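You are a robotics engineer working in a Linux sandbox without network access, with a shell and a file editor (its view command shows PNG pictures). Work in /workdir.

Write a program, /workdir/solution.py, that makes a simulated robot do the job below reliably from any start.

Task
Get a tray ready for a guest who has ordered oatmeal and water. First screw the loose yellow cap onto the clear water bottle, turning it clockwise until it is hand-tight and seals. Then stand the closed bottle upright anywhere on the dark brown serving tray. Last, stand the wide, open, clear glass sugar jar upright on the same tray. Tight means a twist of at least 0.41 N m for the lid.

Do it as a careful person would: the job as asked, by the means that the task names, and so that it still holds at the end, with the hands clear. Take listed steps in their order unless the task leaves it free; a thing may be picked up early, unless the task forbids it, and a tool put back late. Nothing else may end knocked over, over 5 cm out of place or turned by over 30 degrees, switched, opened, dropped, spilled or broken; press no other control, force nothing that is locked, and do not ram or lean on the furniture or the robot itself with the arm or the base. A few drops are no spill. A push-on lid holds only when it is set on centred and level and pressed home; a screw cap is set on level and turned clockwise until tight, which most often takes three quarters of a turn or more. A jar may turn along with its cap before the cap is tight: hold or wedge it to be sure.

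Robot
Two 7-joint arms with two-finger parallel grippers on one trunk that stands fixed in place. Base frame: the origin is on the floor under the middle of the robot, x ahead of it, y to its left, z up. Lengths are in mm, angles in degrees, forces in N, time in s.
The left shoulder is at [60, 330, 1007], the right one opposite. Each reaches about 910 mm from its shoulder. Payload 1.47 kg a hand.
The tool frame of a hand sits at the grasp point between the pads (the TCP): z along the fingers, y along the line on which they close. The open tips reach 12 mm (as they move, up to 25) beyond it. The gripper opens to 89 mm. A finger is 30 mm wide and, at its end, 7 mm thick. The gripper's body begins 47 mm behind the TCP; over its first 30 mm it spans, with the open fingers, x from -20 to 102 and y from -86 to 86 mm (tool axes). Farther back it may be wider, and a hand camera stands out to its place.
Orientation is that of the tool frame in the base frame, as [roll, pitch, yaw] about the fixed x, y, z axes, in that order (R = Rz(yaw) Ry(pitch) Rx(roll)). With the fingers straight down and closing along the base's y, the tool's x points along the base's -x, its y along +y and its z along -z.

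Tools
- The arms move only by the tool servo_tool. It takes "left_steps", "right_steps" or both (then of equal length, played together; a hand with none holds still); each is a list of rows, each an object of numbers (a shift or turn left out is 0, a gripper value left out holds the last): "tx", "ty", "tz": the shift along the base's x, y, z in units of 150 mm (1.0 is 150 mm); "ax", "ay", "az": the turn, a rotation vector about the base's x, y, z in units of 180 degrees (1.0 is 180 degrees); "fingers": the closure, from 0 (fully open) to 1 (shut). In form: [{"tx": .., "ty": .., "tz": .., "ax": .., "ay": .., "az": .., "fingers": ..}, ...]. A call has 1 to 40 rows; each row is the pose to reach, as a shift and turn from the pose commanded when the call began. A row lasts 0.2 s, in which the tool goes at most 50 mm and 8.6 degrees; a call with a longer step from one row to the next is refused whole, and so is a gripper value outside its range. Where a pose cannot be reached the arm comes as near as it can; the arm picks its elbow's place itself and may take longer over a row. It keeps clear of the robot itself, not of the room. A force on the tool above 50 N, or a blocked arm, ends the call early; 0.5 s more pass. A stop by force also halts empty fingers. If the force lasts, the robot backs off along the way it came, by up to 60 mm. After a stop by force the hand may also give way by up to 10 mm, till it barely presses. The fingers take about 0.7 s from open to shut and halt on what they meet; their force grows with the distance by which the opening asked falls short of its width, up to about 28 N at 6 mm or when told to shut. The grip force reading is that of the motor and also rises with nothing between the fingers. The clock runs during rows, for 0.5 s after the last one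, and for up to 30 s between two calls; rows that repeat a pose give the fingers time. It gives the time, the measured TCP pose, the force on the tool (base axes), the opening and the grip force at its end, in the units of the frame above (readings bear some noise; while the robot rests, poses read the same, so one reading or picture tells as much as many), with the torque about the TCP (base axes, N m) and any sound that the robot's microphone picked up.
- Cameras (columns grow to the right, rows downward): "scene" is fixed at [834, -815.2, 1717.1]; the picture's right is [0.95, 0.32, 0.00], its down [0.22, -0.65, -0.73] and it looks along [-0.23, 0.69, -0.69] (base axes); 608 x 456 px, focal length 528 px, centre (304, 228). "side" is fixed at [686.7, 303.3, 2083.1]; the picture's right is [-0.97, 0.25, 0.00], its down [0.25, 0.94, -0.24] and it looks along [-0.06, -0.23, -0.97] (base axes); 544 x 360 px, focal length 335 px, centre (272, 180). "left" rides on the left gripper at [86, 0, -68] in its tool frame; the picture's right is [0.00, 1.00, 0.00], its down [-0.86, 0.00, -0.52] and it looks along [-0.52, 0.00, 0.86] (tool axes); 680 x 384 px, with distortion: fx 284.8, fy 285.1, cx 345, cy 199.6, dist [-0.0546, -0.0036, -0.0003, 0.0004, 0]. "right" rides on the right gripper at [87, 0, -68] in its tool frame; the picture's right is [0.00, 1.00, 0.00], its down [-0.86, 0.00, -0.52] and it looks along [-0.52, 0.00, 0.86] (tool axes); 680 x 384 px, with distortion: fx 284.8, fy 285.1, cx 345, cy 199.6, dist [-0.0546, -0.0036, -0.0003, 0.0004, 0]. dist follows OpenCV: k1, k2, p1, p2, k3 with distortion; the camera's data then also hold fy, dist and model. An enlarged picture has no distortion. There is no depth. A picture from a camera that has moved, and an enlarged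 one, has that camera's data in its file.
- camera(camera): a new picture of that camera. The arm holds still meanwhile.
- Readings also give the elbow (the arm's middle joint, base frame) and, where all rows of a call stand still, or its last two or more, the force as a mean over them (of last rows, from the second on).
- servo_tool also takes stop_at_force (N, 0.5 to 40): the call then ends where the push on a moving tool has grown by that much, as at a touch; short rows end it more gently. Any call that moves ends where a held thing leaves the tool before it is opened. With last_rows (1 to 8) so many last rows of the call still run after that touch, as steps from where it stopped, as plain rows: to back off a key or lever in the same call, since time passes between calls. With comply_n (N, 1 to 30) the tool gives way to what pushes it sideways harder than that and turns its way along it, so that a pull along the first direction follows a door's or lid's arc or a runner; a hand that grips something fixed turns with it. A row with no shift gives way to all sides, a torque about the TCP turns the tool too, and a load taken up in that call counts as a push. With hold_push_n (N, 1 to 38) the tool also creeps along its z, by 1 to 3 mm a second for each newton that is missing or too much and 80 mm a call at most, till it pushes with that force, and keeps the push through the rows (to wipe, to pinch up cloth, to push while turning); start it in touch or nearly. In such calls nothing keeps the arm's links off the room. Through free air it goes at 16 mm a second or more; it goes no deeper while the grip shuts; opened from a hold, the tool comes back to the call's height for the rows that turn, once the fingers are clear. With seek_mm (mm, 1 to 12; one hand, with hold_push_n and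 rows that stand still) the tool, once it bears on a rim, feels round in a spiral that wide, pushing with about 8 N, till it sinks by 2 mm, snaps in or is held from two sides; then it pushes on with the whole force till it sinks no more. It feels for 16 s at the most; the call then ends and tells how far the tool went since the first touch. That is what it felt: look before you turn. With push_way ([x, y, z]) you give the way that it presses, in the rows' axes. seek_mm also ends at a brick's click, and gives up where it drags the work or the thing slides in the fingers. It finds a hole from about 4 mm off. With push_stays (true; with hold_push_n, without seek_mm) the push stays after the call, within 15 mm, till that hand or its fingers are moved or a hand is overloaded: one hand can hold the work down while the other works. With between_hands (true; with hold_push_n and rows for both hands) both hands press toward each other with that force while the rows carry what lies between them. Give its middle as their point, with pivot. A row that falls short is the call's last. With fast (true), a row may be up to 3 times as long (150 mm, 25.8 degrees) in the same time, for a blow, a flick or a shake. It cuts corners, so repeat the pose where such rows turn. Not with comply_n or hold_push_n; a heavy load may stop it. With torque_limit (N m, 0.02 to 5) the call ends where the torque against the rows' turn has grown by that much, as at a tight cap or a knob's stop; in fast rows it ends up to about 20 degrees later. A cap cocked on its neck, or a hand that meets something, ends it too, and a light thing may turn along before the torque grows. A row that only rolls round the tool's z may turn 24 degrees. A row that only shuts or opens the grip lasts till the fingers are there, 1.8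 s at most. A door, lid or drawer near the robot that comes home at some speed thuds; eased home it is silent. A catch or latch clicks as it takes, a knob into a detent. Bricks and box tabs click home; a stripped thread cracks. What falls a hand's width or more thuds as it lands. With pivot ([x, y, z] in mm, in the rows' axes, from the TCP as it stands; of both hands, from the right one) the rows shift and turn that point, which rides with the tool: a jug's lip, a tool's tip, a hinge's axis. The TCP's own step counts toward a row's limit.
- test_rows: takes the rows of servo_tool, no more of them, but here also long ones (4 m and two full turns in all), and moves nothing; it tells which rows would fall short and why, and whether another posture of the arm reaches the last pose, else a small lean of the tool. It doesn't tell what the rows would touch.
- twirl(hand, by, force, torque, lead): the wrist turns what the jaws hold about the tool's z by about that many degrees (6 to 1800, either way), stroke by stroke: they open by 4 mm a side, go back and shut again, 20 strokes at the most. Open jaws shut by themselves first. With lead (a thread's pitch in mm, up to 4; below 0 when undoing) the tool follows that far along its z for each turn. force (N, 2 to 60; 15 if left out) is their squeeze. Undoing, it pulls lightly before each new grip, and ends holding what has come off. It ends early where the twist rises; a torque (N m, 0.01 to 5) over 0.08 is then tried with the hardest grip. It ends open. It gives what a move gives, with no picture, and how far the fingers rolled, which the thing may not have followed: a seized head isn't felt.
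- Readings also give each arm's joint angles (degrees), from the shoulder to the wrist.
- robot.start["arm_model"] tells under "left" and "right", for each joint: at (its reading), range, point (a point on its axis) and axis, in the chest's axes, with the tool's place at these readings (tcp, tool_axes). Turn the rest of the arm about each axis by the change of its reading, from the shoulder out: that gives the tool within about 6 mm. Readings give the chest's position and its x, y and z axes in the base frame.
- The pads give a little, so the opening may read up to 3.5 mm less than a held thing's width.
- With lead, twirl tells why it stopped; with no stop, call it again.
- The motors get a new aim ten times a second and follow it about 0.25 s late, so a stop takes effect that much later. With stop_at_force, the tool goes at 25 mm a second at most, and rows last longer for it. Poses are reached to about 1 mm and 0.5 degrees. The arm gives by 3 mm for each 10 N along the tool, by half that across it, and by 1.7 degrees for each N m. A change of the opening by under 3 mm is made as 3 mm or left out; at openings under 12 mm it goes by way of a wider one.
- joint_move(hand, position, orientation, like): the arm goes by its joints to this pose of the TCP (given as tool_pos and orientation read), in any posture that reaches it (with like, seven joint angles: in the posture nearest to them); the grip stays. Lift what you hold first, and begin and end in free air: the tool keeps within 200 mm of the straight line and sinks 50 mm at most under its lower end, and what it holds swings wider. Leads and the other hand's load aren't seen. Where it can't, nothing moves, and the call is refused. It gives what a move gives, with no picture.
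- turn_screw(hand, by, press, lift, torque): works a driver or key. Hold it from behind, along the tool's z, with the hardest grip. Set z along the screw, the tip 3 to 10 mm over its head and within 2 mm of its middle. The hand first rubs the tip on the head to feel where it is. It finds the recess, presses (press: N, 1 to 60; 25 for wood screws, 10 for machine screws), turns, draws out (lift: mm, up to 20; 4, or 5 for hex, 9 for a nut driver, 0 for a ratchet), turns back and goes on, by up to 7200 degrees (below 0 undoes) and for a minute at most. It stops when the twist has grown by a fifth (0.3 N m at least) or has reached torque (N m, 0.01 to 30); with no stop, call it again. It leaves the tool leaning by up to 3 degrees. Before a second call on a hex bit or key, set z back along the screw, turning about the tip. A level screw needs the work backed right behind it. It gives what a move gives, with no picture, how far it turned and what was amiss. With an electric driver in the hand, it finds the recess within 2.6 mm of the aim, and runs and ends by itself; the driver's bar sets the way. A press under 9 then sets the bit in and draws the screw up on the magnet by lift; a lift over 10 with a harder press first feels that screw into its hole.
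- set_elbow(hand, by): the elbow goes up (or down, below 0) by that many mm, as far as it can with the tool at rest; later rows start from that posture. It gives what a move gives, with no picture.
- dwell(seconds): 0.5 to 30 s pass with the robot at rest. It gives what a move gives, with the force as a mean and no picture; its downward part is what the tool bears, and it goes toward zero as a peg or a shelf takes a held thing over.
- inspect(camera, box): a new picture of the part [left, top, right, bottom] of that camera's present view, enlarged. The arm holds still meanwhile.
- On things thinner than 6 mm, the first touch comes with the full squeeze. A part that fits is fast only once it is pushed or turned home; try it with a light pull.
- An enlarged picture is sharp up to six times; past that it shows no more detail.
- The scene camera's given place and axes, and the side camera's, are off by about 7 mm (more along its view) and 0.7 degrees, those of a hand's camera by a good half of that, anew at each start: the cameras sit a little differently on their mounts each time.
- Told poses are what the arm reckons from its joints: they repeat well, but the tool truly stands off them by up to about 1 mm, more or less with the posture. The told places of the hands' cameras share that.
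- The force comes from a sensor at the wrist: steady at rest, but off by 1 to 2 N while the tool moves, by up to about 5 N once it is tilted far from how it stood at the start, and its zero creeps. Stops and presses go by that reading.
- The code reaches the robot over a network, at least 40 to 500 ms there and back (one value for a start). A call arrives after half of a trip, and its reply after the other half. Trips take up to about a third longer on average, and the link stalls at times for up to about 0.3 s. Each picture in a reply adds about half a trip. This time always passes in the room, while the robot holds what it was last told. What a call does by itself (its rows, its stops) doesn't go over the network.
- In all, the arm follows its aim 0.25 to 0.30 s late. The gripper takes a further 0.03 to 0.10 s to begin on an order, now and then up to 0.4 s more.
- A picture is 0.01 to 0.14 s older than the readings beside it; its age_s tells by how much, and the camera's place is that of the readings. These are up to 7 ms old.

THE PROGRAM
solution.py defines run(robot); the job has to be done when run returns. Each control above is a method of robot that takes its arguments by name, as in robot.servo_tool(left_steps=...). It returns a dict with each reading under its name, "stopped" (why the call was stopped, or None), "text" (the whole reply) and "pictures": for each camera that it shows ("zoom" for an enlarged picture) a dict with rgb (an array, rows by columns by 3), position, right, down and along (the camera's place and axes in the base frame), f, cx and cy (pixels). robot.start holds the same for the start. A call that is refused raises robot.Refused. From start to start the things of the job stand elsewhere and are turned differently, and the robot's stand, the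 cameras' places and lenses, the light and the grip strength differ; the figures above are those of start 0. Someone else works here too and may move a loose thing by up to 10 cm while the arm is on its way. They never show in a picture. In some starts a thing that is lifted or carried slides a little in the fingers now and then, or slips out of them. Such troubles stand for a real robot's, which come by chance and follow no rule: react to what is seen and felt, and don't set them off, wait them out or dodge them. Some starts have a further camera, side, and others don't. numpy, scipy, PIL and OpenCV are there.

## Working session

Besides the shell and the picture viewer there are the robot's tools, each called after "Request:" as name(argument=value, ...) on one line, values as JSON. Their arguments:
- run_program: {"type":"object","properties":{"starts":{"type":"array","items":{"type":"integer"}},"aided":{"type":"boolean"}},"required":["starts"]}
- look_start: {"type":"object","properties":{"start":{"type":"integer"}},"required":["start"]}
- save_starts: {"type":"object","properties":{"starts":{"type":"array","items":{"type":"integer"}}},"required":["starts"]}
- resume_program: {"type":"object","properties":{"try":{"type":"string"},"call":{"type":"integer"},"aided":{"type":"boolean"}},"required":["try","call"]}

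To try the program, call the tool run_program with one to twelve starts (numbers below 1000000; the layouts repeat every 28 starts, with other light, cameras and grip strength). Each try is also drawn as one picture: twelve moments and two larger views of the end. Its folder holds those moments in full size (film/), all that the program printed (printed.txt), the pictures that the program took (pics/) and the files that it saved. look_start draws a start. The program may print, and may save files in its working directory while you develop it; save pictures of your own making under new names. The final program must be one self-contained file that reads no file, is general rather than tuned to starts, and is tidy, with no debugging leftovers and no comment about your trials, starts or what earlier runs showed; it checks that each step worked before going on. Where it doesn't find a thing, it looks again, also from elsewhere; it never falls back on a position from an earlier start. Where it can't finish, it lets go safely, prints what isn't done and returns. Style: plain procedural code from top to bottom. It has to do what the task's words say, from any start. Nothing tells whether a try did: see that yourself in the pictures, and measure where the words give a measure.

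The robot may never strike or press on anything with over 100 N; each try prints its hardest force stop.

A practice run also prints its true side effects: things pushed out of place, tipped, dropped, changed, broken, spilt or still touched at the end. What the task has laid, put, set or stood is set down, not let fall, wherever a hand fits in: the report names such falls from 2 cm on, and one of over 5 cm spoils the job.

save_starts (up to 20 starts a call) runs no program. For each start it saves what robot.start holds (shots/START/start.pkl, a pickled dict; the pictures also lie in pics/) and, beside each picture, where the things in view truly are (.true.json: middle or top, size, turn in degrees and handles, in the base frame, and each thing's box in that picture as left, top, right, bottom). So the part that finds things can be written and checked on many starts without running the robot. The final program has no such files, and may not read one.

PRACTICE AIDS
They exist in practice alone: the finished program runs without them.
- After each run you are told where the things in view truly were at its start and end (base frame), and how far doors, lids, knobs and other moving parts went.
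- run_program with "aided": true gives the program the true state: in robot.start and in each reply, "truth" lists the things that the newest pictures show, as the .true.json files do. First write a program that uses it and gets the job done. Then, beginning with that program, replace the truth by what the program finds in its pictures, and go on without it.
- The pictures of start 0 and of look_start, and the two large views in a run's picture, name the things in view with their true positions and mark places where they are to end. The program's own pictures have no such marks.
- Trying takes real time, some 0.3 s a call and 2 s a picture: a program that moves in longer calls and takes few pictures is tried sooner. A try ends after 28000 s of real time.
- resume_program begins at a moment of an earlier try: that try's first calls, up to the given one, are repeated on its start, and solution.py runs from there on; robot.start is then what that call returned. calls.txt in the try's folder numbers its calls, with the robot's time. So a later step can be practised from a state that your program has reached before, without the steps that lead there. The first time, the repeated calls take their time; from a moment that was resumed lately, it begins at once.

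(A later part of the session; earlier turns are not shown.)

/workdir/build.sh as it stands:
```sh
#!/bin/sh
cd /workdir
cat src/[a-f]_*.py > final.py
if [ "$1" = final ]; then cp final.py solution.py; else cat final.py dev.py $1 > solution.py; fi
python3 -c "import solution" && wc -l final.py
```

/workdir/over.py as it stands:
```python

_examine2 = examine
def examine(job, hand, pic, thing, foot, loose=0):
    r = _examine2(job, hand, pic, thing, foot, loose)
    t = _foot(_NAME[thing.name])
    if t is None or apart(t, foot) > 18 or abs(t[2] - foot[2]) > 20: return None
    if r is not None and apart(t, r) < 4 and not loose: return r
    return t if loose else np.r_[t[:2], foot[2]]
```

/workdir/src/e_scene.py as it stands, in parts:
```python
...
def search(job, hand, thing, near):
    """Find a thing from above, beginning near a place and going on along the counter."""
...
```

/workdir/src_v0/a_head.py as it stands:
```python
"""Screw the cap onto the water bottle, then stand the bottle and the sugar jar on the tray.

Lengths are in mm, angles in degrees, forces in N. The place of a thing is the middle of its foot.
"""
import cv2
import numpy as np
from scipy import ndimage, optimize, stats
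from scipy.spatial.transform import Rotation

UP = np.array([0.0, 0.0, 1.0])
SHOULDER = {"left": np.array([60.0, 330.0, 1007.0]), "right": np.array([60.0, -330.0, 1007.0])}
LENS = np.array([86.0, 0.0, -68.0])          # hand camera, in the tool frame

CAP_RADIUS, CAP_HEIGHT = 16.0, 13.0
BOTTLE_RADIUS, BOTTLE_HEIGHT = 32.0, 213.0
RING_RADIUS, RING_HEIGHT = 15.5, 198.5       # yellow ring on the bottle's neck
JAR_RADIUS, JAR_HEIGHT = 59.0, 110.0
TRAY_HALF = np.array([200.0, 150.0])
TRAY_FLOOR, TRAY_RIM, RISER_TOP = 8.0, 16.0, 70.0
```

```bash
cd /workdir && cat > lg.sh <<'E'
#!/bin/sh
# lg.sh run from to : log lines between call numbers
awk -v a=$2 -v b=$3 '{ if ($1 ~ /^[0-9]+$/) n=$1; if (n>=a && n<=b) print }' runs/$1/log.txt | sed 's/ q \[[^]]*\]//; s/  */ /g; s/\[ /[/g' | cut -c1-${4:-170}
E
chmod +x lg.sh
./lg.sh 014_start0 110 128 | grep -v "TRUE lid"; echo; ./lg.sh 014_start1 103 120 | grep -v "TRUE lid"; echo; ./lg.sh 014_start19 78 96 230 | grep -v "^ File\|^ [a-z_~]"
```

```text
110 t166 close_bottle/tighten R [564.3 -24.2 1094.4] F [0. 0. -0.2] Mz 0.22 w 31.2 28.3 
111 t168 close_bottle/tighten R [564.2 -24.1 1094.4] F [-0.1 -0.3 -0.1] Mz 0.47 w 31.2 28.3 
112 t169 close_bottle/tighten R [564.1 -24.1 1094.4] F [0.1 -0.6 0. ] Mz 0.66 w 31.2 28.0 
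113 t170 close_bottle/set_opening R [564.1 -24.1 1094.3] F [0. 0.2 0. ] Mz -0.01 w 54.5 0.1 
114 t172 close_bottle/move R [564.4 -24.3 1134.3] F [-0.1 0.1 0. ] Mz 0.0 w 54.5 0.1 
115 t175 park/go_above/move R [564.2 -24.5 1230.2] F [0.6 -0.1 -0.8] Mz 0.03 w 54.5 0.1 
116 t179 park/go_above/move R [518.8 -440.2 1230.4] F [-1.1 0. -1.8] Mz 0.0 w 54.5 0.1 
117 t181 close_bottle/release/set_opening L [562.7 -23.5 965. ] F [1.2 0. 2.1] Mz -0.1 w 88.8 0.0 
118 t184 close_bottle/release/move L [501.4 19.6 1042.9] F [1. 0.1 1.7] Mz -0.09 w 88.8 0.1 
120 SEE examine left closed bottle ok q 0.72 [564.2 -24.3 865. ] exp [-0.5 0.7 0. ] err [-0.8 0.7 0. ]
121 t186 release/withdraw/move L [440.2 61.5 1119.8] F [0.9 -0.8 1.6] Mz 0.01 w 88.8 0.1 
122 t188 search/go_above/move L [440.6 61.8 1230.1] F [0.8 0.1 0.8] Mz -0.04 w 88.8 0.1 
123 t190 search/go_above/move L [474. -24. 1230.] F [0.7 -0.1 0.2] Mz -0.04 w 88.8 0.0 
125 SEE examine left closed bottle ok q 0.73 [563.3 -26.4 865. ] exp [0.4 -0.1 0. ] err [-1.7 -1.4 0. ]
126 t192 bring/grasp/set_opening L [474.2 -23.9 1229.8] F [0.9 -0.2 0.1] Mz -0.04 w 88.8 0.0 
127 t194 bring/grasp/move L [438.7 61.5 1119.5] F [0.7 -0.1 1.4] Mz -0.04 w 88.8 0.0 

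103 t170 close_bottle/tighten R [561.1 -282.1 1089. ] F [-0.2 -1. -0.3] Mz 0.53 w 31.3 27.5 ['head pan, tilt: [12.9, 41.5]']
104 t171 close_bottle/tighten R [561. -282.2 1089. ] F [-0.2 -0.8 -0.2] Mz 0.59 w 31.3 27.8 ['head pan, tilt: [12.9, 41.5]']
105 t172 close_bottle/set_opening R [561.5 -282. 1089.2] F [0. -0.4 -0.2] Mz -0.01 w 54.3 0.0 ['head pan, tilt: [12.9, 41.5]']
106 t174 close_bottle/move R [561.7 -282.4 1128.4] F [0. -0.2 -0.2] Mz -0.02 w 54.3 0.1 ['head pan, tilt: [12.9, 41.5]']
107 t177 park/go_above/move R [561.4 -281.9 1224.2] F [0.1 -0.9 0.9] Mz 0.07 w 54.3 0.0 ['head pan, tilt: [12.9, 41.5]']
108 t180 park/go_above/move R [519.9 -440.6 1223.5] F [-0.5 0. 1.4] Mz 0.0 w 54.3 0.1 ['head pan, tilt: [12.9, 41.5]']
109 t181 close_bottle/release/set_opening L [560. -277.9 959.7] F [-0.7 -0.3 1.5] Mz 0.08 w 88.3 0.1 ['head pan, tilt: [12.9, 41.5]']
110 t184 close_bottle/release/move L [512.9 -220.5 1036.2] F [-0.5 0.3 1.3] Mz 0.01 w 88.3 0.1 ['head pan, tilt: [12.9, 41.5]']
112 SEE examine left closed bottle ok q 0.70 [559.9 -279. 858.9] exp [-1.9 0.4 0. ] err [-0.1 2. -0.1]
113 t187 release/withdraw/move L [465.3 -161. 1114.1] F [-0.3 0.2 1.8] Mz -0.01 w 88.3 0.0 ['head pan, tilt: [12.9, 41.5]']
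114 t189 search/go_above/move L [465.6 -161.4 1223.8] F [0. 0.4 0.8] Mz -0.04 w 88.3 0.1 ['head pan, tilt: [12.9, 41.5]']
115 t190 search/go_above/move L [470. -130. 1223.] F [0. 0.2 0.4] Mz -0.01 w 88.3 0.1 ['head pan, tilt: [12.9, 41.5]']
117 SEE examine left closed bottle ok q 0.75 [560.4 -279.9 858.9] exp [0.5 0.1 0. ] err [0.4 1.1 -0.1]
118 t192 bring/grasp/set_opening L [469.6 -129.9 1223.4] F [0. 0.4 0.7] Mz -0.04 w 88.3 0.0 ['head pan, tilt: [12.9, 41.5]']
119 t195 bring/grasp/move L [464.5 -161.9 1113.7] F [0.2 0.2 1.1] Mz -0.05 w 88.3 0.0 ['head pan, tilt: [12.9, 41.5]']

78 t95 bring/release/move L [478.5 53. 1032.1] F [-1.9 0.2 -0.1] Mz 0.11 w 88.8 0.1 
80 SEE examine left open bottle ok q 0.60 [543. 10.2 854.7] exp [1.1 -0.5 0. ] err [2. 0.2 -0.3]
81 t97 release/withdraw/move L [414.2 95. 1110.2] F [-2.1 -0.1 0.1] Mz 0.16 w 88.8 0.0 
82 t98 hold_bottle/grasp/set_opening L [414.5 94.8 1109.9] F [-1.8 -0.1 0.4] Mz 0.14 w 88.8 0.1 
83 t100 hold_bottle/grasp/move L [416.1 94.1 1109.7] F [-2.2 0. 0.1] Mz 0.16 w 88.8 0.1 
85 SEE examine left open bottle ok q 0.61 [542.5 10.2 854.7] exp [-0.5 0. 0. ] err [1.5 0.2 -0.3]
86 t102 hold_bottle/grasp/move L [466. 61.2 1047.5] F [-1.9 0.3 0. ] Mz 0.1 w 88.8 0.1 
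88 SEE examine left open bottle ok q 0.62 [542.8 10.1 854.7] exp [0.3 -0.1 0. ] err [1.8 0.1 -0.3]
89 t105 hold_bottle/grasp/move L [503.7 35.8 1001.3] F [-2.3 0.2 0.1] Mz 0.15 w 88.8 0.0 
91 SEE examine left open bottle ok q 0.55 [542.8 10.5 854.7] exp [-0. 0.3 0. ] err [1.8 0.5 -0.3]
92 t109 hold_bottle/grasp/move L [541. 12.2 954.3] F [-2.1 0.1 -0.1] Mz 0.14 w 88.8 0.0 
93 t111 hold_bottle/grasp/set_opening L [540.9 11.9 954.7] F [-3.8 -0.4 0. ] Mz 0.14 w 61.2 27.1 
94 t113 close_bottle/move R [561.5 -438.5 1139.5] F [-0.2 0.1 0.2] Mz 0.0 w 0.0 13.3 ['heard: thud', 'stopped in row 10 (right hand): the held thing left the tool']
95 t117 close_bottle/move R [537.8 6.9 1144. ] F [-0.3 0.2 0.4] Mz -0.01 w 0.0 22.4 
96 t118 close_bottle/seat_cap/move R [543. 10.2 1115.1] F [-0.6 -0.1 0. ] Mz 0.0 w 0.0 23.2 
Traceback (most recent call last):
RuntimeError: not tight
```

```bash
cd /workdir && sed -i "s/\"clock\", \"truth\"/\"clock\", \"truth\", \"head pan\"/" dev.py; sed -i "s/sed 's\/ q/sed 's\/.head pan, tilt: [^]]*].\/\/; s\/ q/" lg.sh
./lg.sh 014_start0 74 108 | grep -v "tighten R.*w 31" | cut -c1-200; ./lg.sh 014_start0 137 150 | grep -v "TRUE lid"; echo; ./lg.sh 014_start1 129 146 | grep -v "TRUE lid"; echo; grep -B1 -A1 "TRUE lid" runs/014_start19/log.txt | sed 's/ q \[[^]]*\]//' | cut -c1-140 | tail -16; grep -h "left the tool\|heard" runs/014*/log.txt | sed 's/ q \[[^]]*\]//' | cut -c1-200
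```

```text
74 t101 bring/carry/move L [675.4 -15.8 999.9] F [1.3 -0.4 -2.1] Mz -0.05 w 61.5 27.8 
 TRUE water bottle [563. -16. 900. 0.] yaw 179.0
76 t104 bring/carry/move L [561.8 -15.5 1000.1] F [0.8 -0.3 -2.6] Mz -0.03 w 61.5 27.7 
 TRUE water bottle [563. -24. 900. 0.] yaw 178.0
78 t105 bring/carry/move L [561.7 -23.3 1000.3] F [1.4 -0.5 -2. ] Mz -0.06 w 61.5 27.0 
 TRUE water bottle [564. -24. 865. 0.] yaw 178.0
80 t110 bring/lower/move L [562.4 -23.5 965.3] F [1.1 -0.5 -0.3] Mz -0.03 w 61.5 27.5 ['stopped in row 18 (left hand): TOUCH']
81 t111 bring/release/set_opening L [561.6 -23.9 965.4] F [1.3 -0.5 2.1] Mz -0.04 w 88.8 0.0 
82 t114 bring/release/move L [501. 20.3 1042. ] F [0.6 -0.1 1.9] Mz -0.04 w 88.8 0.1 
84 SEE examine left open bottle ok q 0.61 [564.8 -25.1 865. ] exp [0.8 -0.4 0. ] err [0.8 -0.1 0. ]
85 t116 release/withdraw/move L [439.5 62.4 1119.7] F [1.4 -0.5 1.9] Mz -0.05 w 88.8 0.1 
86 t118 hold_bottle/grasp/set_opening L [439.5 62.7 1119.9] F [1.3 -0.3 1.7] Mz -0.06 w 88.8 0.1 
87 t119 hold_bottle/grasp/move L [440.4 61.7 1120.1] F [0.7 -0.4 1.5] Mz -0.01 w 88.8 0.1 
89 SEE examine left open bottle ok q 0.60 [564.7 -25.9 865. ] exp [-0.1 -0.9 0. ] err [0.7 -0.9 0. ]
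90 t121 hold_bottle/grasp/move L [490.2 27.6 1058.5] F [1. -0.4 1.9] Mz -0.03 w 88.8 0.3 
92 SEE examine left open bottle ok q 0.61 [564.5 -25.1 865. ] exp [-0.2 0.9 0. ] err [0.5 -0.1 0. ]
93 t124 hold_bottle/grasp/move L [525.7 1.7 1011.3] F [0.9 -0.6 1.7] Mz 0.01 w 88.8 0.0 
95 SEE examine left open bottle ok q 0.48 [564.6 -25.1 865. ] exp [0.2 -0. 0. ] err [0.6 -0.1 0. ]
96 t128 hold_bottle/grasp/move L [563.3 -22.9 964.6] F [1. -0.5 1.9] Mz -0.03 w 88.8 0.1 
97 t130 hold_bottle/grasp/set_opening L [562.8 -23.4 965. ] F [0.5 -0.9 2. ] Mz -0.01 w 61.5 27.7 
 TRUE lid [530. -440. 1129. 3.] yaw 138.0
98 t132 close_bottle/move R [527.4 -438.9 1153.3] F [-0.1 0.2 -0.4] Mz 0.0 w 31.2 27.7 
 TRUE lid [563. -28. 1130. 3.] yaw -177.0
99 t136 close_bottle/move R [560. -28. 1154.4] F [0. -0.1 0. ] Mz 0.0 w 31.2 27.9 
 TRUE lid [567. -25. 1102. 0.] yaw -177.0
100 t137 close_bottle/seat_cap/move R [564.8 -25.3 1126.1] F [-0.1 0.2 0. ] Mz 0.0 w 31.2 27.7 
102 SEE examine right open bottle ok q 0.43 [564.8 -24.1 865. ] exp [0.2 1. 0. ] err [-0.2 0.9 0. ]
103 SEE examine right cap ok q 0.71 [569.5 -24.8 1097.6] exp [4.9 0.3 -2.4] err [2.5 0.2 -4.4]
 TRUE lid [564. -24. 1082. 0.] yaw -177.0
104 t140 close_bottle/seat_cap/move R [562.4 -23.9 1106.2] F [0.1 0.2 0. ] Mz 0.0 w 31.2 27.7 
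 TRUE lid [565. -24. 1071. 0.] yaw -177.0
105 t144 seat_cap/lower/move R [562.8 -24.2 1095. ] F [0. -0.1 0.1] Mz 0.02 w 31.2 27.9 ['stopped in row 15 (right hand): TOUCH']
106 t145 close_bottle/seat_cap/set_opening R [562.8 -24.2 1095. ] F [-0.1 0.4 0. ] Mz 0.0 w 46.5 0.0 
107 t146 close_bottle/seat_cap/move R [564.4 -24.1 1097.5] F [-0.1 0.2 0. ] Mz -0.01 w 46.5 0.1 
 TRUE lid [564. -24. 1068. 0.] yaw -84.0
108 t164 close_bottle/tighten R [564.4 -24.3 1094.4] F [0.1 0.3 -0.2] Mz 0.0 w 46.5 0.0 ['fingers rolled: 261.0', 'strokes: 3', 'stopped: the twist at the wrist rose to t
137 t205 bring/grasp/set_opening L [561.5 -22.4 965. ] F [-0.9 -0.3 4.7] Mz -0.01 w 61.5 27.7 
138 t207 bring/carry/move L [562.6 -22. 999. ] F [0.9 -0.2 -2.2] Mz -0.05 w 61.2 27.7 
 TRUE water bottle [600. 69. 867. 0.] yaw -169.0
 TRUE serving tray [701. 291. 865. 0.] yaw 84.0
140 t210 bring/carry/move L [596.3 70.3 1000.5] F [1. -0.1 -2.6] Mz -0.06 w 61.2 27.8 
 TRUE water bottle [624. 157. 860. 24.] yaw -149.0
 TRUE serving tray [664. 365. 865. 0.] yaw 64.0
142 t213 bring/carry/move L [629.1 160.5 1001.5] F [-3.6 -5.9 -0.4] Mz 0.11 w 62.0 27.5 
 TRUE water bottle [646. 263. 860. 48.] yaw -117.0
 TRUE serving tray [657. 386. 865. 0.] yaw 57.0
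144 t217 bring/carry/move L [667.3 265.2 999.3] F [1.6 -0.4 3.5] Mz -0.02 w 62.0 24.5 
 TRUE water bottle [679. 348. 860. 48.] yaw -109.0
146 t220 bring/carry/move L [700.1 353.6 998.9] F [0.6 0.3 0.4] Mz -0.08 w 62.0 25.0 
148 t221 bring/lower/move L [700.2 353.8 997.5] F [0.5 0.9 -0.7] Mz -0.14 w 62.0 24.4 ['stopped in row 4 (left hand): TOUCH']
 TRUE water bottle [685. 340. 860. 90.] yaw -70.0
149 t223 bring/release/set_opening L [700. 353.9 998.7] F [0.6 1.3 2.2] Mz -0.18 w 88.5 0.0 ['heard: thud']
150 t225 bring/release/move L [625.3 350.3 1050.6] F [0.3 1.3 1.2] Mz -0.18 w 88.5 0.1 

129 t206 bring/grasp/set_opening L [559.2 -276.5 959.5] F [-0.2 -0.8 2. ] Mz 0.06 w 59.7 27.9 []
 TRUE water bottle [562. -283. 863. 0.] yaw -96.0
130 t208 bring/carry/move L [559.3 -276.9 993. ] F [-0.7 -0.5 -2.7] Mz 0.1 w 59.7 28.2 []
 TRUE water bottle [587. -161. 858. 7.] yaw -88.0
132 t211 bring/carry/move L [580.7 -150.6 999.4] F [-0.2 -2.3 4.1] Mz 0.07 w 60.5 28.0 []
 TRUE water bottle [611. -35. 858. 7.] yaw -79.0
134 t215 bring/carry/move L [602.9 -25.3 999.4] F [-1.2 -5.1 10.6] Mz 0.01 w 60.5 27.9 []
 TRUE water bottle [636. 95. 857. 12.] yaw -68.0
 TRUE serving tray [673. 307. 859. 0.] yaw -92.0
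136 t218 bring/carry/move L [625.3 103.1 998. ] F [-2.9 -7.1 16.2] Mz -0.05 w 61.6 28.3 []
 TRUE water bottle [663. 225. 853. 27.] yaw -59.0
 TRUE serving tray [688. 426. 859. 0.] yaw -89.0
138 t221 bring/carry/move L [647.9 233. 991.8] F [-3.3 -6.4 14.4] Mz -0.26 w 65.9 28.1 []
 TRUE water bottle [715. 360. 854. 48.] yaw -81.0
 TRUE serving tray [707. 482. 859. 0.] yaw -83.0
140 t225 bring/carry/move L [670.4 365.9 982.9] F [-1.1 0.1 2.6] Mz 0.05 w 60.8 28.0 [, 'stopped in row 12 (left hand): the held thing left the tool']
141 t227 bring/release/set_opening L [670.3 365.4 982.7] F [-0.9 -0.2 0. ] Mz 0.04 w 88.3 0.1 []
 TRUE water bottle [732. 408. 854. 90.] yaw 71.0
142 t230 bring/release/move L [595.1 361.2 1060.3] F [-0.6 0.1 0.9] Mz 0.0 w 88.3 0.1 [, 'heard: thud']
144 SEE examine left closed bottle NONE q 0.16 [670.3 357.9 882.9] exp [-2.1 -8.1 0. ] err [-61.7 -50.1 28.9]
145 t232 release/withdraw/move L [521.2 358.1 1138.6] F [-0.7 0.3 0.6] Mz -0.04 w 88.3 0.1 []
146 t234 search/go_above/move L [520.4 357.9 1223.6] F [-0.2 0.6 0.7] Mz -0.05 w 88.3 0.1 []

      TRUE brown sugar jar [ 727. -308.  925.    0.] yaw -73.0
      TRUE lid [542. -26. 855.   0.] yaw -175.0
1 t4 survey/survey L [ 505.1  330.1 1229.7] F [-0.9  0.4 -0.1] Mz -0.05 w 88.8 0.2 
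--
43    SEE examine right cap ok q 0.70 [544.1 -26.9 849.2] exp [ 3.5 -0.7 -5.5] err [ 2.1 -0.9 -5.8]
      TRUE lid [542. -26. 876.   0.] yaw -174.0
44 t48 close_bottle/carry/move R [540.6 -26.5 901.8] F [-0.1  0.1 -0.4] Mz 0.0 w 31.2 27.7 
      TRUE lid [ 549. -130.  875.    0.] yaw 176.0
45 t51 close_bottle/carry/move R [ 546.8 -130.   899.9] F [-0.2  0.4 -0.2] Mz 0.0 w 31.2 27.5 
      TRUE lid [ 556. -233.  876.    0.] yaw 164.0
46 t54 close_bottle/carry/move R [ 553.9 -232.8  900.9] F [0.  0.1 0. ] Mz 0.0 w 31.2 27.6 
      TRUE lid [ 562. -337.  875.    0.] yaw 153.0
47 t56 close_bottle/carry/move R [ 560.4 -336.7  900.7] F [-0.1  0.4  0.2] Mz -0.01 w 31.2 27.4 
      TRUE lid [ 568. -441.  875.    1.] yaw 141.0
48 t59 close_bottle/carry/move R [ 566.7 -440.1  900.5] F [ 0.1  0.2 -0.2] Mz 0.0 w 31.2 28.0 
29 t37 close_bottle/carry/move R [ 549.  -194.5  911.2] F [ 0.1  0.3 -0.4] Mz -0.01 w 0.0 20.1 ['stopped in row 7 (right hand): the held thing left the tool']
149 t223 bring/release/set_opening L [700.  353.9 998.7] F [0.6 1.3 2.2] Mz -0.18 w 88.5 0.0 ['heard: thud']
140 t225 bring/carry/move L [670.4 365.9 982.9] F [-1.1  0.1  2.6] Mz 0.05 w 60.8 28.0 ['head pan, tilt: [12.9, 41.5]', 'stopped in row 12 (left hand): the held thing left the tool']
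142 t230 bring/release/move L [ 595.1  361.2 1060.3] F [-0.6  0.1  0.9] Mz 0.0 w 88.3 0.1 ['head pan, tilt: [12.9, 41.5]', 'heard: thud']
94 t113 close_bottle/move R [ 561.5 -438.5 1139.5] F [-0.2  0.1  0.2] Mz 0.0 w 0.0 13.3 ['heard: thud', 'stopped in row 10 (right hand): the held thing left the tool']
```

```bash
cd /workdir && cat > slides.py <<'E'
import re,sys,glob
for f in sorted(glob.glob('runs/%s*/log.txt'%sys.argv[1])):
    T={};out=[];cur=None
    for l in open(f):
        m=re.search(r'TRUE (.*?) \[(.*?)\]',l)
        if m: T[m[1]]=[float(x) for x in m[2].split()];continue
        m=re.search(r'carry/move (.) \[(.*?)\] F \[(.*?)\].* w (\S+)',l)
        if m:
            w=float(m[4]);n='water bottle' if w>45 else 'lid' if w>20 else 'brown sugar jar'
            p=[float(x) for x in m[2].split()]
            if cur is None: out.append('| '+n.split()[-1][0]+m[1]);cur=0
            s='%.0f'%(p[2]-T[n][2])+('/%.0f'%T[n][3] if T[n][3]>1 else '') if w>1 else 'X'
            out.append(s)
        elif 'SEE' not in l: cur=None
    print(f.split('start')[1][:-8],*out)
E
python3 slides.py 014; ./lg.sh 014_start3 180 215 | grep -v "TRUE lid" | cut -c1-210 | tail -22
```

```text
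0 | lR 26 X | lR 26 24 23 23 | bL 100 100 100 | bL 134 134 142/24 139/48 139/48
1 | bL 101 102 | lR 26 26 24 24 24 24 | bL 130 141/7 141/7 141/12 139/27 129/48
12 | bL 100 100 | lR 26 26 25 26 26 26 | bL 100 100 100 100 100 100 | jR 89 89 88 88 88 88 89 89 | jL 89 88 88
13 | lR 25 25 26 25 | bL 99 100 100 100 | bL 100 99 100 99 100 100 | jR 90 89 88 88 90 89 89 | jL 89 88 88 88 89
19 | lR 26 25 25 26 26 | bL 135 135 135 135 135
2 | lR 26 26 26 26 26 | bL 127 127 127 128 | bL 106 106 106/2 106 110/2 114/3 | jR 89 89 89 89 88 89 89 | jL 90 88 88 89
25 | bL 126 127 126 126 | bL 99 100 | lR 26 26 26 26 24 23 23 23
3 | lR 26 26 26 26 | bL 101 101 101 | bL 101 100 101 101 101 | jR 91 89 91 90 90 90 91 90
4 | lR 26 26 25 26 | bL 100 101 101 101 | bL 101 101 100 100 101 101 | jR 90 89 89 89 89 89 89 89 | jL 90 88 90 90
5 | bL 99 99 99 | lR 26 26 26 26 | bL 101 100 101 | bL 102 101 102 101 101 | jR 90 90 90 89 89 91 90 | jL 90 89 89 89 89
188 SEE examine left jar NONE q 0.26 [566.1 -20.7 874.7] exp [0.3 -0.2 0. ] err [0.1 -0.7 0.7]
189 t293 release/withdraw/move L [451.6 -7. 1141.8] F [-0.4 -0.8 0.4] Mz 0.08 w 44.4 0.2 ['left hand out of reach, approached as far as the arm can: row 4 (row 4: joint 1
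190 t294 search/go_above/move L [452.7 -6. 1151.4] F [-0.8 -0.5 0.8] Mz 0.09 w 44.4 0.0 ['left hand out of reach, approached as far as the arm can: row 2 (row 2: joint 1 
191 t296 search/go_above/move L [453.9 -5.9 1154.2] F [-0.9 -0.7 0.3] Mz 0.1 w 44.4 0.0 ['left hand out of reach, approached as far as the arm can: row 1 (row 1: joint 1 
193 SEE examine left jar ok q 0.39 [567.4 -20.5 874.7] exp [-3.7 -1.6 0. ] err [1.4 -0.5 0.7]
194 t298 bring/grasp/set_opening L [453.7 -5.7 1154.5] F [-1. -0.7 0.7] Mz 0.11 w 44.4 0.0 
195 t300 bring/grasp/move L [447.3 -4. 1154.8] F [-1. -0.5 0.8] Mz 0.1 w 44.4 0.1 ['left hand out of reach, approached as far as the arm can: row 3 (row 3: joint 1 at its
197 SEE examine left jar ok q 0.41 [567.9 -20.6 874.7] exp [0.5 -0.1 0. ] err [1.9 -0.6 0.7]
198 t302 bring/grasp/move L [458. -11. 1132.6] F [-0.7 -0.4 0.6] Mz 0.08 w 44.4 0.1 ['left hand out of reach, approached as far as the arm can: row 3 (row 3: joint 1 at i
200 SEE examine left jar NONE q 0.31 [566. -20.5 874.7] exp [-1.9 0.1 0. ] err [-0. -0.5 0.7]
201 t304 bring/grasp/move L [466.1 -15.8 1116.4] F [-0.7 -0.1 0.6] Mz 0.07 w 44.4 0.1 ['left hand out of reach, approached as far as the arm can: row 4 (row 4: joint 1 at
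203 SEE examine left jar ok q 0.34 [566.2 -20.4 874.7] exp [0.2 -0.4 0. ] err [0.2 -0.4 0.7]
204 t306 bring/grasp/move L [473. -19.3 1105.4] F [-0.7 -0.3 0.7] Mz 0.07 w 44.4 0.1 ['left hand out of reach, approached as far as the arm can: row 5 (row 5: joint 1 at 
205 t308 grasp/release/set_opening L [472.8 -19.3 1105.5] F [-0.7 -0.3 0.7] Mz 0.07 w 44.4 0.0 
206 t309 grasp/release/move L [476.9 -20.8 1097.1] F [-0.8 -0.3 0.6] Mz 0.09 w 44.4 0.0 ['left hand out of reach, approached as far as the arm can: row 3 (row 3: joint 1 
208 SEE examine left jar NONE q 0.26 [566.2 -20.7 874.7] exp [-0. -0.3 0. ] err [0.2 -0.7 0.7]
209 t311 release/withdraw/move L [444.2 -3.6 1154.6] F [-0.6 -0.7 0.7] Mz 0.07 w 44.4 0.1 
210 t312 search/go_above/move L [444.4 -3.9 1154.3] F [-0.6 -0.5 0.4] Mz 0.07 w 44.4 0.0 ['left hand out of reach, approached as far as the arm can: row 1 (row 1: joint 1
211 t313 search/go_above/move L [445.2 -4.4 1156.8] F [-0.5 -0.4 0.6] Mz 0.05 w 44.4 0.1 ['left hand out of reach, approached as far as the arm can: row 1 (row 1: joint 1
213 SEE examine left jar ok q 0.41 [567.4 -20.5 874.7] exp [-3.7 -2. 0. ] err [1.4 -0.5 0.7]
214 t316 bring/grasp/set_opening L [445.6 -3.8 1156.9] F [-0.4 -0.7 0.4] Mz 0.08 w 44.4 0.1 
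215 t318 bring/grasp/move L [445.7 -3.7 1155.4] F [-0.8 -0.3 0.7] Mz 0.08 w 44.4 0.0 ['left hand out of reach, approached as far as the arm can: row 3 (row 3: joint 1 at 
```

```bash
cd /workdir && cat build.sh ed.py && cat src/a_head.py src/b_geom.py src/c_see.py
```

```text
#!/bin/sh
cd /workdir
cat src/[a-f]_*.py > final.py
if [ "$1" = final ]; then cp final.py solution.py; else cat final.py dev.py $1 > solution.py; fi
python3 -c "import solution" && wc -l final.py
import glob
def sub(old,new,count=1):
    hits=[f for f in glob.glob('/workdir/src/*.py') if old in open(f).read()]
    assert len(hits)==1,(hits,old)
    s=open(hits[0]).read();assert count!=1 or s.count(old)==1,(s.count(old),old)
    open(hits[0],'w').write(s.replace(old,new))
def fn(name,new):
    """replace top-level function"""
    import re
    hits=[f for f in glob.glob('/workdir/src/*.py') if re.search(r'^def %s\('%name,open(f).read(),re.M)]
    assert len(hits)==1,(hits,name)
    s=open(hits[0]).read();a=re.search(r'^def %s\('%name,s,re.M).start()
    m=re.search(r'\n\n\n(?=\S)',s[a:]);b=len(s) if m is None else a+m.start()+1
    new=new.strip('\n')
    s=s[:a]+new+'\n'+s[b:] if new else (s[:a]+s[b+2:] if m else s[:a].rstrip('\n')+'\n')
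    open(hits[0],'w').write(s)
"""Screw the cap onto the water bottle, then stand the bottle and the sugar jar on the tray.

The right hand takes the cap from above and the left hand takes the bottle from the side. The jar
is wider than the jaws, so it is pinched by its wall; the right hand stands it on the bare lane
along the counter's front edge, and the left hand takes it from there to the tray.

Lengths are in mm, angles in degrees, forces in N. The place of a thing is the middle of its foot.
"""
from types import SimpleNamespace

import cv2
import numpy as np
from scipy import ndimage, optimize, stats
from scipy.spatial.transform import Rotation

UP = np.array([0.0, 0.0, 1.0])
LEVEL = np.array([1.0, 1.0, 0.0])
SHOULDER = {"left": np.array([60.0, 330.0, 0.0]), "right": np.array([60.0, -330.0, 0.0])}
PARKED = {"left": 400.0, "right": -440.0}    # y at which a hand is out of the other's way
SCREW_REACH = 595.0                          # from the shoulder, with the fingers straight down

LOOKOUT = 365.0                              # height of a hand that looks down on the counter
LIFT = 35.0                                  # height at which things are carried
ELBOW_ROOM = 150.0                           # between cap and bottle, for the hand that takes the cap
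TWIST = 0.55                                 # N m, with a margin over the 0.41 that seals
TRIES = 5

TRAY_HALF = np.array([200.0, 150.0])
TRAY_FLOOR, TRAY_RIM, RISER_TOP, NECK_TOP = 8.0, 13.5, 70.0, 213.0

# radius, low, high: the cylinder by which a thing is seen; sure: the least score that counts as seen.
# grip: the TCP from the foot (ahead, to the right, up) and the fingers' tilt; standoff: what is
# added to these where the approach begins; held: the openings at which the jaws hold the thing.
CAP = SimpleNamespace(name="cap", radius=15.4, low=0.0, high=13.0, sure=0.42, body=16.0, roll=-150,
                      grip=(0, 0, 26, 0), standoff=(-30, 0, 250, 15), opening=54, held=(27, 36))
BOTTLE = SimpleNamespace(name="open bottle", radius=16.0, low=196.0, high=200.5, sure=0.25, body=32.0, roll=0,
                         grip=(-2, 0, 100, 80), standoff=(-150, 0, 155, -15), opening=89, held=(56, 68))
CLOSED = SimpleNamespace(**{**vars(BOTTLE), "name": "closed bottle", "radius": 15.3, "high": 216.5, "sure": 0.42})
JAR = SimpleNamespace(name="jar", radius=59.0, low=0.0, high=110.0, sure=0.33, body=60.0, roll=0,
                      grip=(0, 57, 88, 30), standoff=(-110, 0, 190, 0), opening=44, held=(2, 16))


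# ---------------------------------------------------------------- pictures

def unit(v):
    return v / (np.linalg.norm(v, axis=-1, keepdims=True) + 1e-9)


def apart(a, b):
    """Level distance between places."""
    return np.linalg.norm((a - b) * LEVEL, axis=-1)


def project(pic, points):
    """Pixels at which points of the base frame appear."""
    d = np.asarray(points, float) - pic["position"]
    depth = np.maximum(d @ pic["along"], 1.0)
    x, y = d @ pic["right"] / depth, d @ pic["down"] / depth
    k1, k2, p1, p2, k3 = pic.get("dist", np.zeros(5))
    r = np.minimum(x * x + y * y, 3.0)
    gain = 1 + k1 * r + k2 * r ** 2 + k3 * r ** 3
    u = x * gain + 2 * p1 * x * y + p2 * (r + 2 * x * x)
    v = y * gain + p1 * (r + 2 * y * y) + 2 * p2 * x * y
    return np.stack([pic["cx"] + pic["f"] * u, pic["cy"] + pic.get("fy", pic["f"]) * v], -1)


def sample(pic, image, points, outside=0.0):
    """Values of an image at a two-dimensional array of points."""
    pixels = np.clip(project(pic, points), -9, 9999).astype(np.float32)
    return cv2.remap(image, pixels, None, cv2.INTER_LINEAR, borderValue=(outside,) * 3)


def level_grid(centre, half, step):
    """Level grid of points round centre; rows run along x, columns along y."""
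    xs, ys = (np.arange(-h, h + step / 2, step) for h in np.broadcast_to(half, 2))
    return np.stack(np.meshgrid(xs, ys, [0.0], indexing="ij"), -1)[:, :, 0] + centre


def circle(radius, height, count):
    turn = np.arange(count) * 2 * np.pi / count
    return np.stack([radius * np.cos(turn), radius * np.sin(turn), np.full(count, float(height))], -1)


def climb(score, start, step):
    """The nearest peak of a score, and its height."""
    simplex = np.vstack([start, start + np.eye(len(start)) * step])
    found = optimize.minimize(lambda x: -score(x), start, method="Nelder-Mead",
                              options={"initial_simplex": simplex, "xatol": 0.03, "fatol": 1e-4})
    return found.x, -found.fun


def tints(pic):
    """Smoothed logarithms of a picture's red, green and blue."""
    return cv2.split(np.log(cv2.GaussianBlur(pic["rgb"].astype(np.float32), (0, 0), 0.7) + 15))


def yellowness(pic):
    """High on the cap and the neck's ring, near zero on wood, tray and counter."""
    red, green, blue = tints(pic)
    return np.clip(green - blue - 1.3 * np.abs(red - green), -0.05, 0.4)


def mount_error(pics, position, axes, width):
    """Shift of a hand camera on its mount (tool axes), from where its own fingertips appear."""
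    light = np.max([p["rgb"].max(2) for p in pics], 0).astype(np.float32)
    light = np.minimum(light, 130)
    s = np.linspace(0.15, 0.85, 8)[:, None]
    edges = [([15, 5.5, 12], [15, 1.5, 12], [0.7, 0, 0.7]),
             ([15, 0, 12], [-15, 0, 12], [0, -1, 0]),
             ([-15, 0, 12], [-15, 0, -15], [0, -1, 0])]
    points = np.vstack([(a + s * np.subtract(b, a) + [0, width / 2, 0]) * [1, side, 1]
                        for side in (1, -1) for a, b, _ in edges])
    outward = np.vstack([np.tile(out, (len(s), 1)) * [1, side, 1] for side in (1, -1) for _, _, out in edges])

    def contrast(shifts, reach):
        at = points - np.reshape(shifts, (-1, 1, 3))
        beside, on = (sample(pics[-1], light, position + (at + k * outward) @ axes.T) for k in (reach, -reach))
        return np.sqrt(np.maximum(beside - on, 0)).mean(1)

    shifts = np.mgrid[-15:16:1.5, -15:16:1.5, -18:19:1.5].reshape(3, -1).T
    return climb(lambda x: contrast(x, 0.6)[0], shifts[contrast(shifts, 1.2).argmax()], 0.7)[0]


def yellow_score(thing, pic, reach):
    """Score for feet of a thing with an upright yellow cylinder: yellow within its outline, none beyond."""
    image = yellowness(pic)
    spokes = circle(1.0, 0.0, 24)
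    levels = np.tile(np.linspace(thing.low, thing.high, 5)[1:4], 2)[:, None]

    def score(feet):
        feet = np.reshape(feet, (-1, 1, 3))
        rays = feet + thing.radius * spokes + UP * (thing.low + thing.high) / 2 - pic["position"]
        far = (rays * spokes).sum(-1, keepdims=True) > 0
        sides = unit(np.cross(UP, feet - pic["position"])) * np.repeat([1, -1], 3)[:, None]
        points = feet + np.hstack([thing.radius * spokes + UP * np.where(far, thing.high, thing.low),
                                   thing.radius * sides + UP * levels])
        outward = np.hstack([unit(np.cross(rays, np.cross(UP, spokes))), sides])
        inner, outer = (sample(pic, image, points + k * outward, np.nan) for k in (-reach, reach))
        if thing is BOTTLE:
            outer = np.maximum(outer, sample(pic, image, points - (5 + reach) * outward, np.nan))
        step = np.nan_to_num(inner - outer)
        return (step / (np.abs(step) + 0.15)).mean(1)
    return score


def glass_score(thing, pic, reach):
    """Score for feet of the jar: its wall dims what lies behind, from the bottom up to the rim."""
    image = np.log(cv2.GaussianBlur(pic["rgb"].astype(np.float32), (0, 0), 1.0) + 25).mean(2)
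    spokes = circle(1.0, 0.0, 48)

    def score(feet):
        parts = []
        for inset, height, sign in ((1.8, thing.high, 1), (3.5, 3.0, -1)):
            points = np.reshape(feet, (-1, 1, 3)) + (thing.radius - inset) * spokes + UP * height
            across, along = (sample(pic, image, points + 2.3 * reach * d, np.nan)
                             - sample(pic, image, points - 2.3 * reach * d, np.nan)
                             for d in (spokes, np.cross(UP, spokes)))
            across *= sign * np.sign(((points - pic["position"]) * spokes).sum(-1))
            parts.append(np.nan_to_num(across / (np.abs(across) + 2 * np.abs(along) + 0.02)).mean(1))
        rim, bottom = parts
        return 0.4 * rim + 0.2 * bottom + 0.4 * np.minimum(rim, bottom)
    return score


def tray_score(pics, reach):
    """Score for poses (x, y, counter height, yaw) of the tray: dark within its rim, light beyond."""
    images = [tints(pic)[0] for pic in pics]
    along = np.linspace(-0.8, 0.8, 12)
    normals = np.repeat([1, 1j, -1, -1j], len(along))
    square = normals * (1 + 1j * np.tile(along, 4))
    rim = square.real * TRAY_HALF[0] + 1j * square.imag * TRAY_HALF[1]

    def score(poses):
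        poses = np.reshape(poses, (-1, 1, 4))
        sides = [(rim + k * normals) * np.exp(1j * np.radians(poses[..., 3])) for k in (-reach, reach)]
        inner, outer = (poses[..., :3] + np.dstack([s.real, s.imag, np.full(s.shape, TRAY_RIM)]) for s in sides)
        step = np.nan_to_num([sample(pic, image, outer, np.nan) - sample(pic, image, inner, np.nan)
                              for pic, image in zip(pics, images)])
        step = np.clip(step - 0.1, 0, 0.6)
        return (step / 0.6).mean((0, 2))
    return score


def peaks(score, candidates, count=1):
    """The candidates with the highest scores, well apart from each other."""
    candidates = np.reshape(candidates, (-1, np.shape(candidates)[-1]))
    scores = np.concatenate([score(candidates[i:i + 4000]) for i in range(0, len(candidates), 4000)])
    found = []
    for _ in range(count):
        found.append(candidates[scores.argmax()])
        scores[np.linalg.norm(candidates - found[-1], axis=1) < 15] = -1
    return found


def score_of(thing, pic, reach=1.3):
    return (glass_score if thing is JAR else yellow_score)(thing, pic, reach)


def counter_edge(pics, height):
    """Slope and intercept of the counter's front edge, x against y, where its wooden side ends."""
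    found = []
    for pic in pics:
        red, _, blue = tints(pic)
        grid = level_grid([540, pic["position"][1], height - 30], [180, 250], 2)[:, ::5]
        fall = ndimage.correlate1d(sample(pic, red - blue, grid), np.repeat([1, -1], 8), axis=0)
        found.extend(grid[fall.argmax(0), np.arange(grid.shape[1])])
    x, y, _ = np.transpose(found)
    return tuple(stats.siegelslopes(x, y))
```

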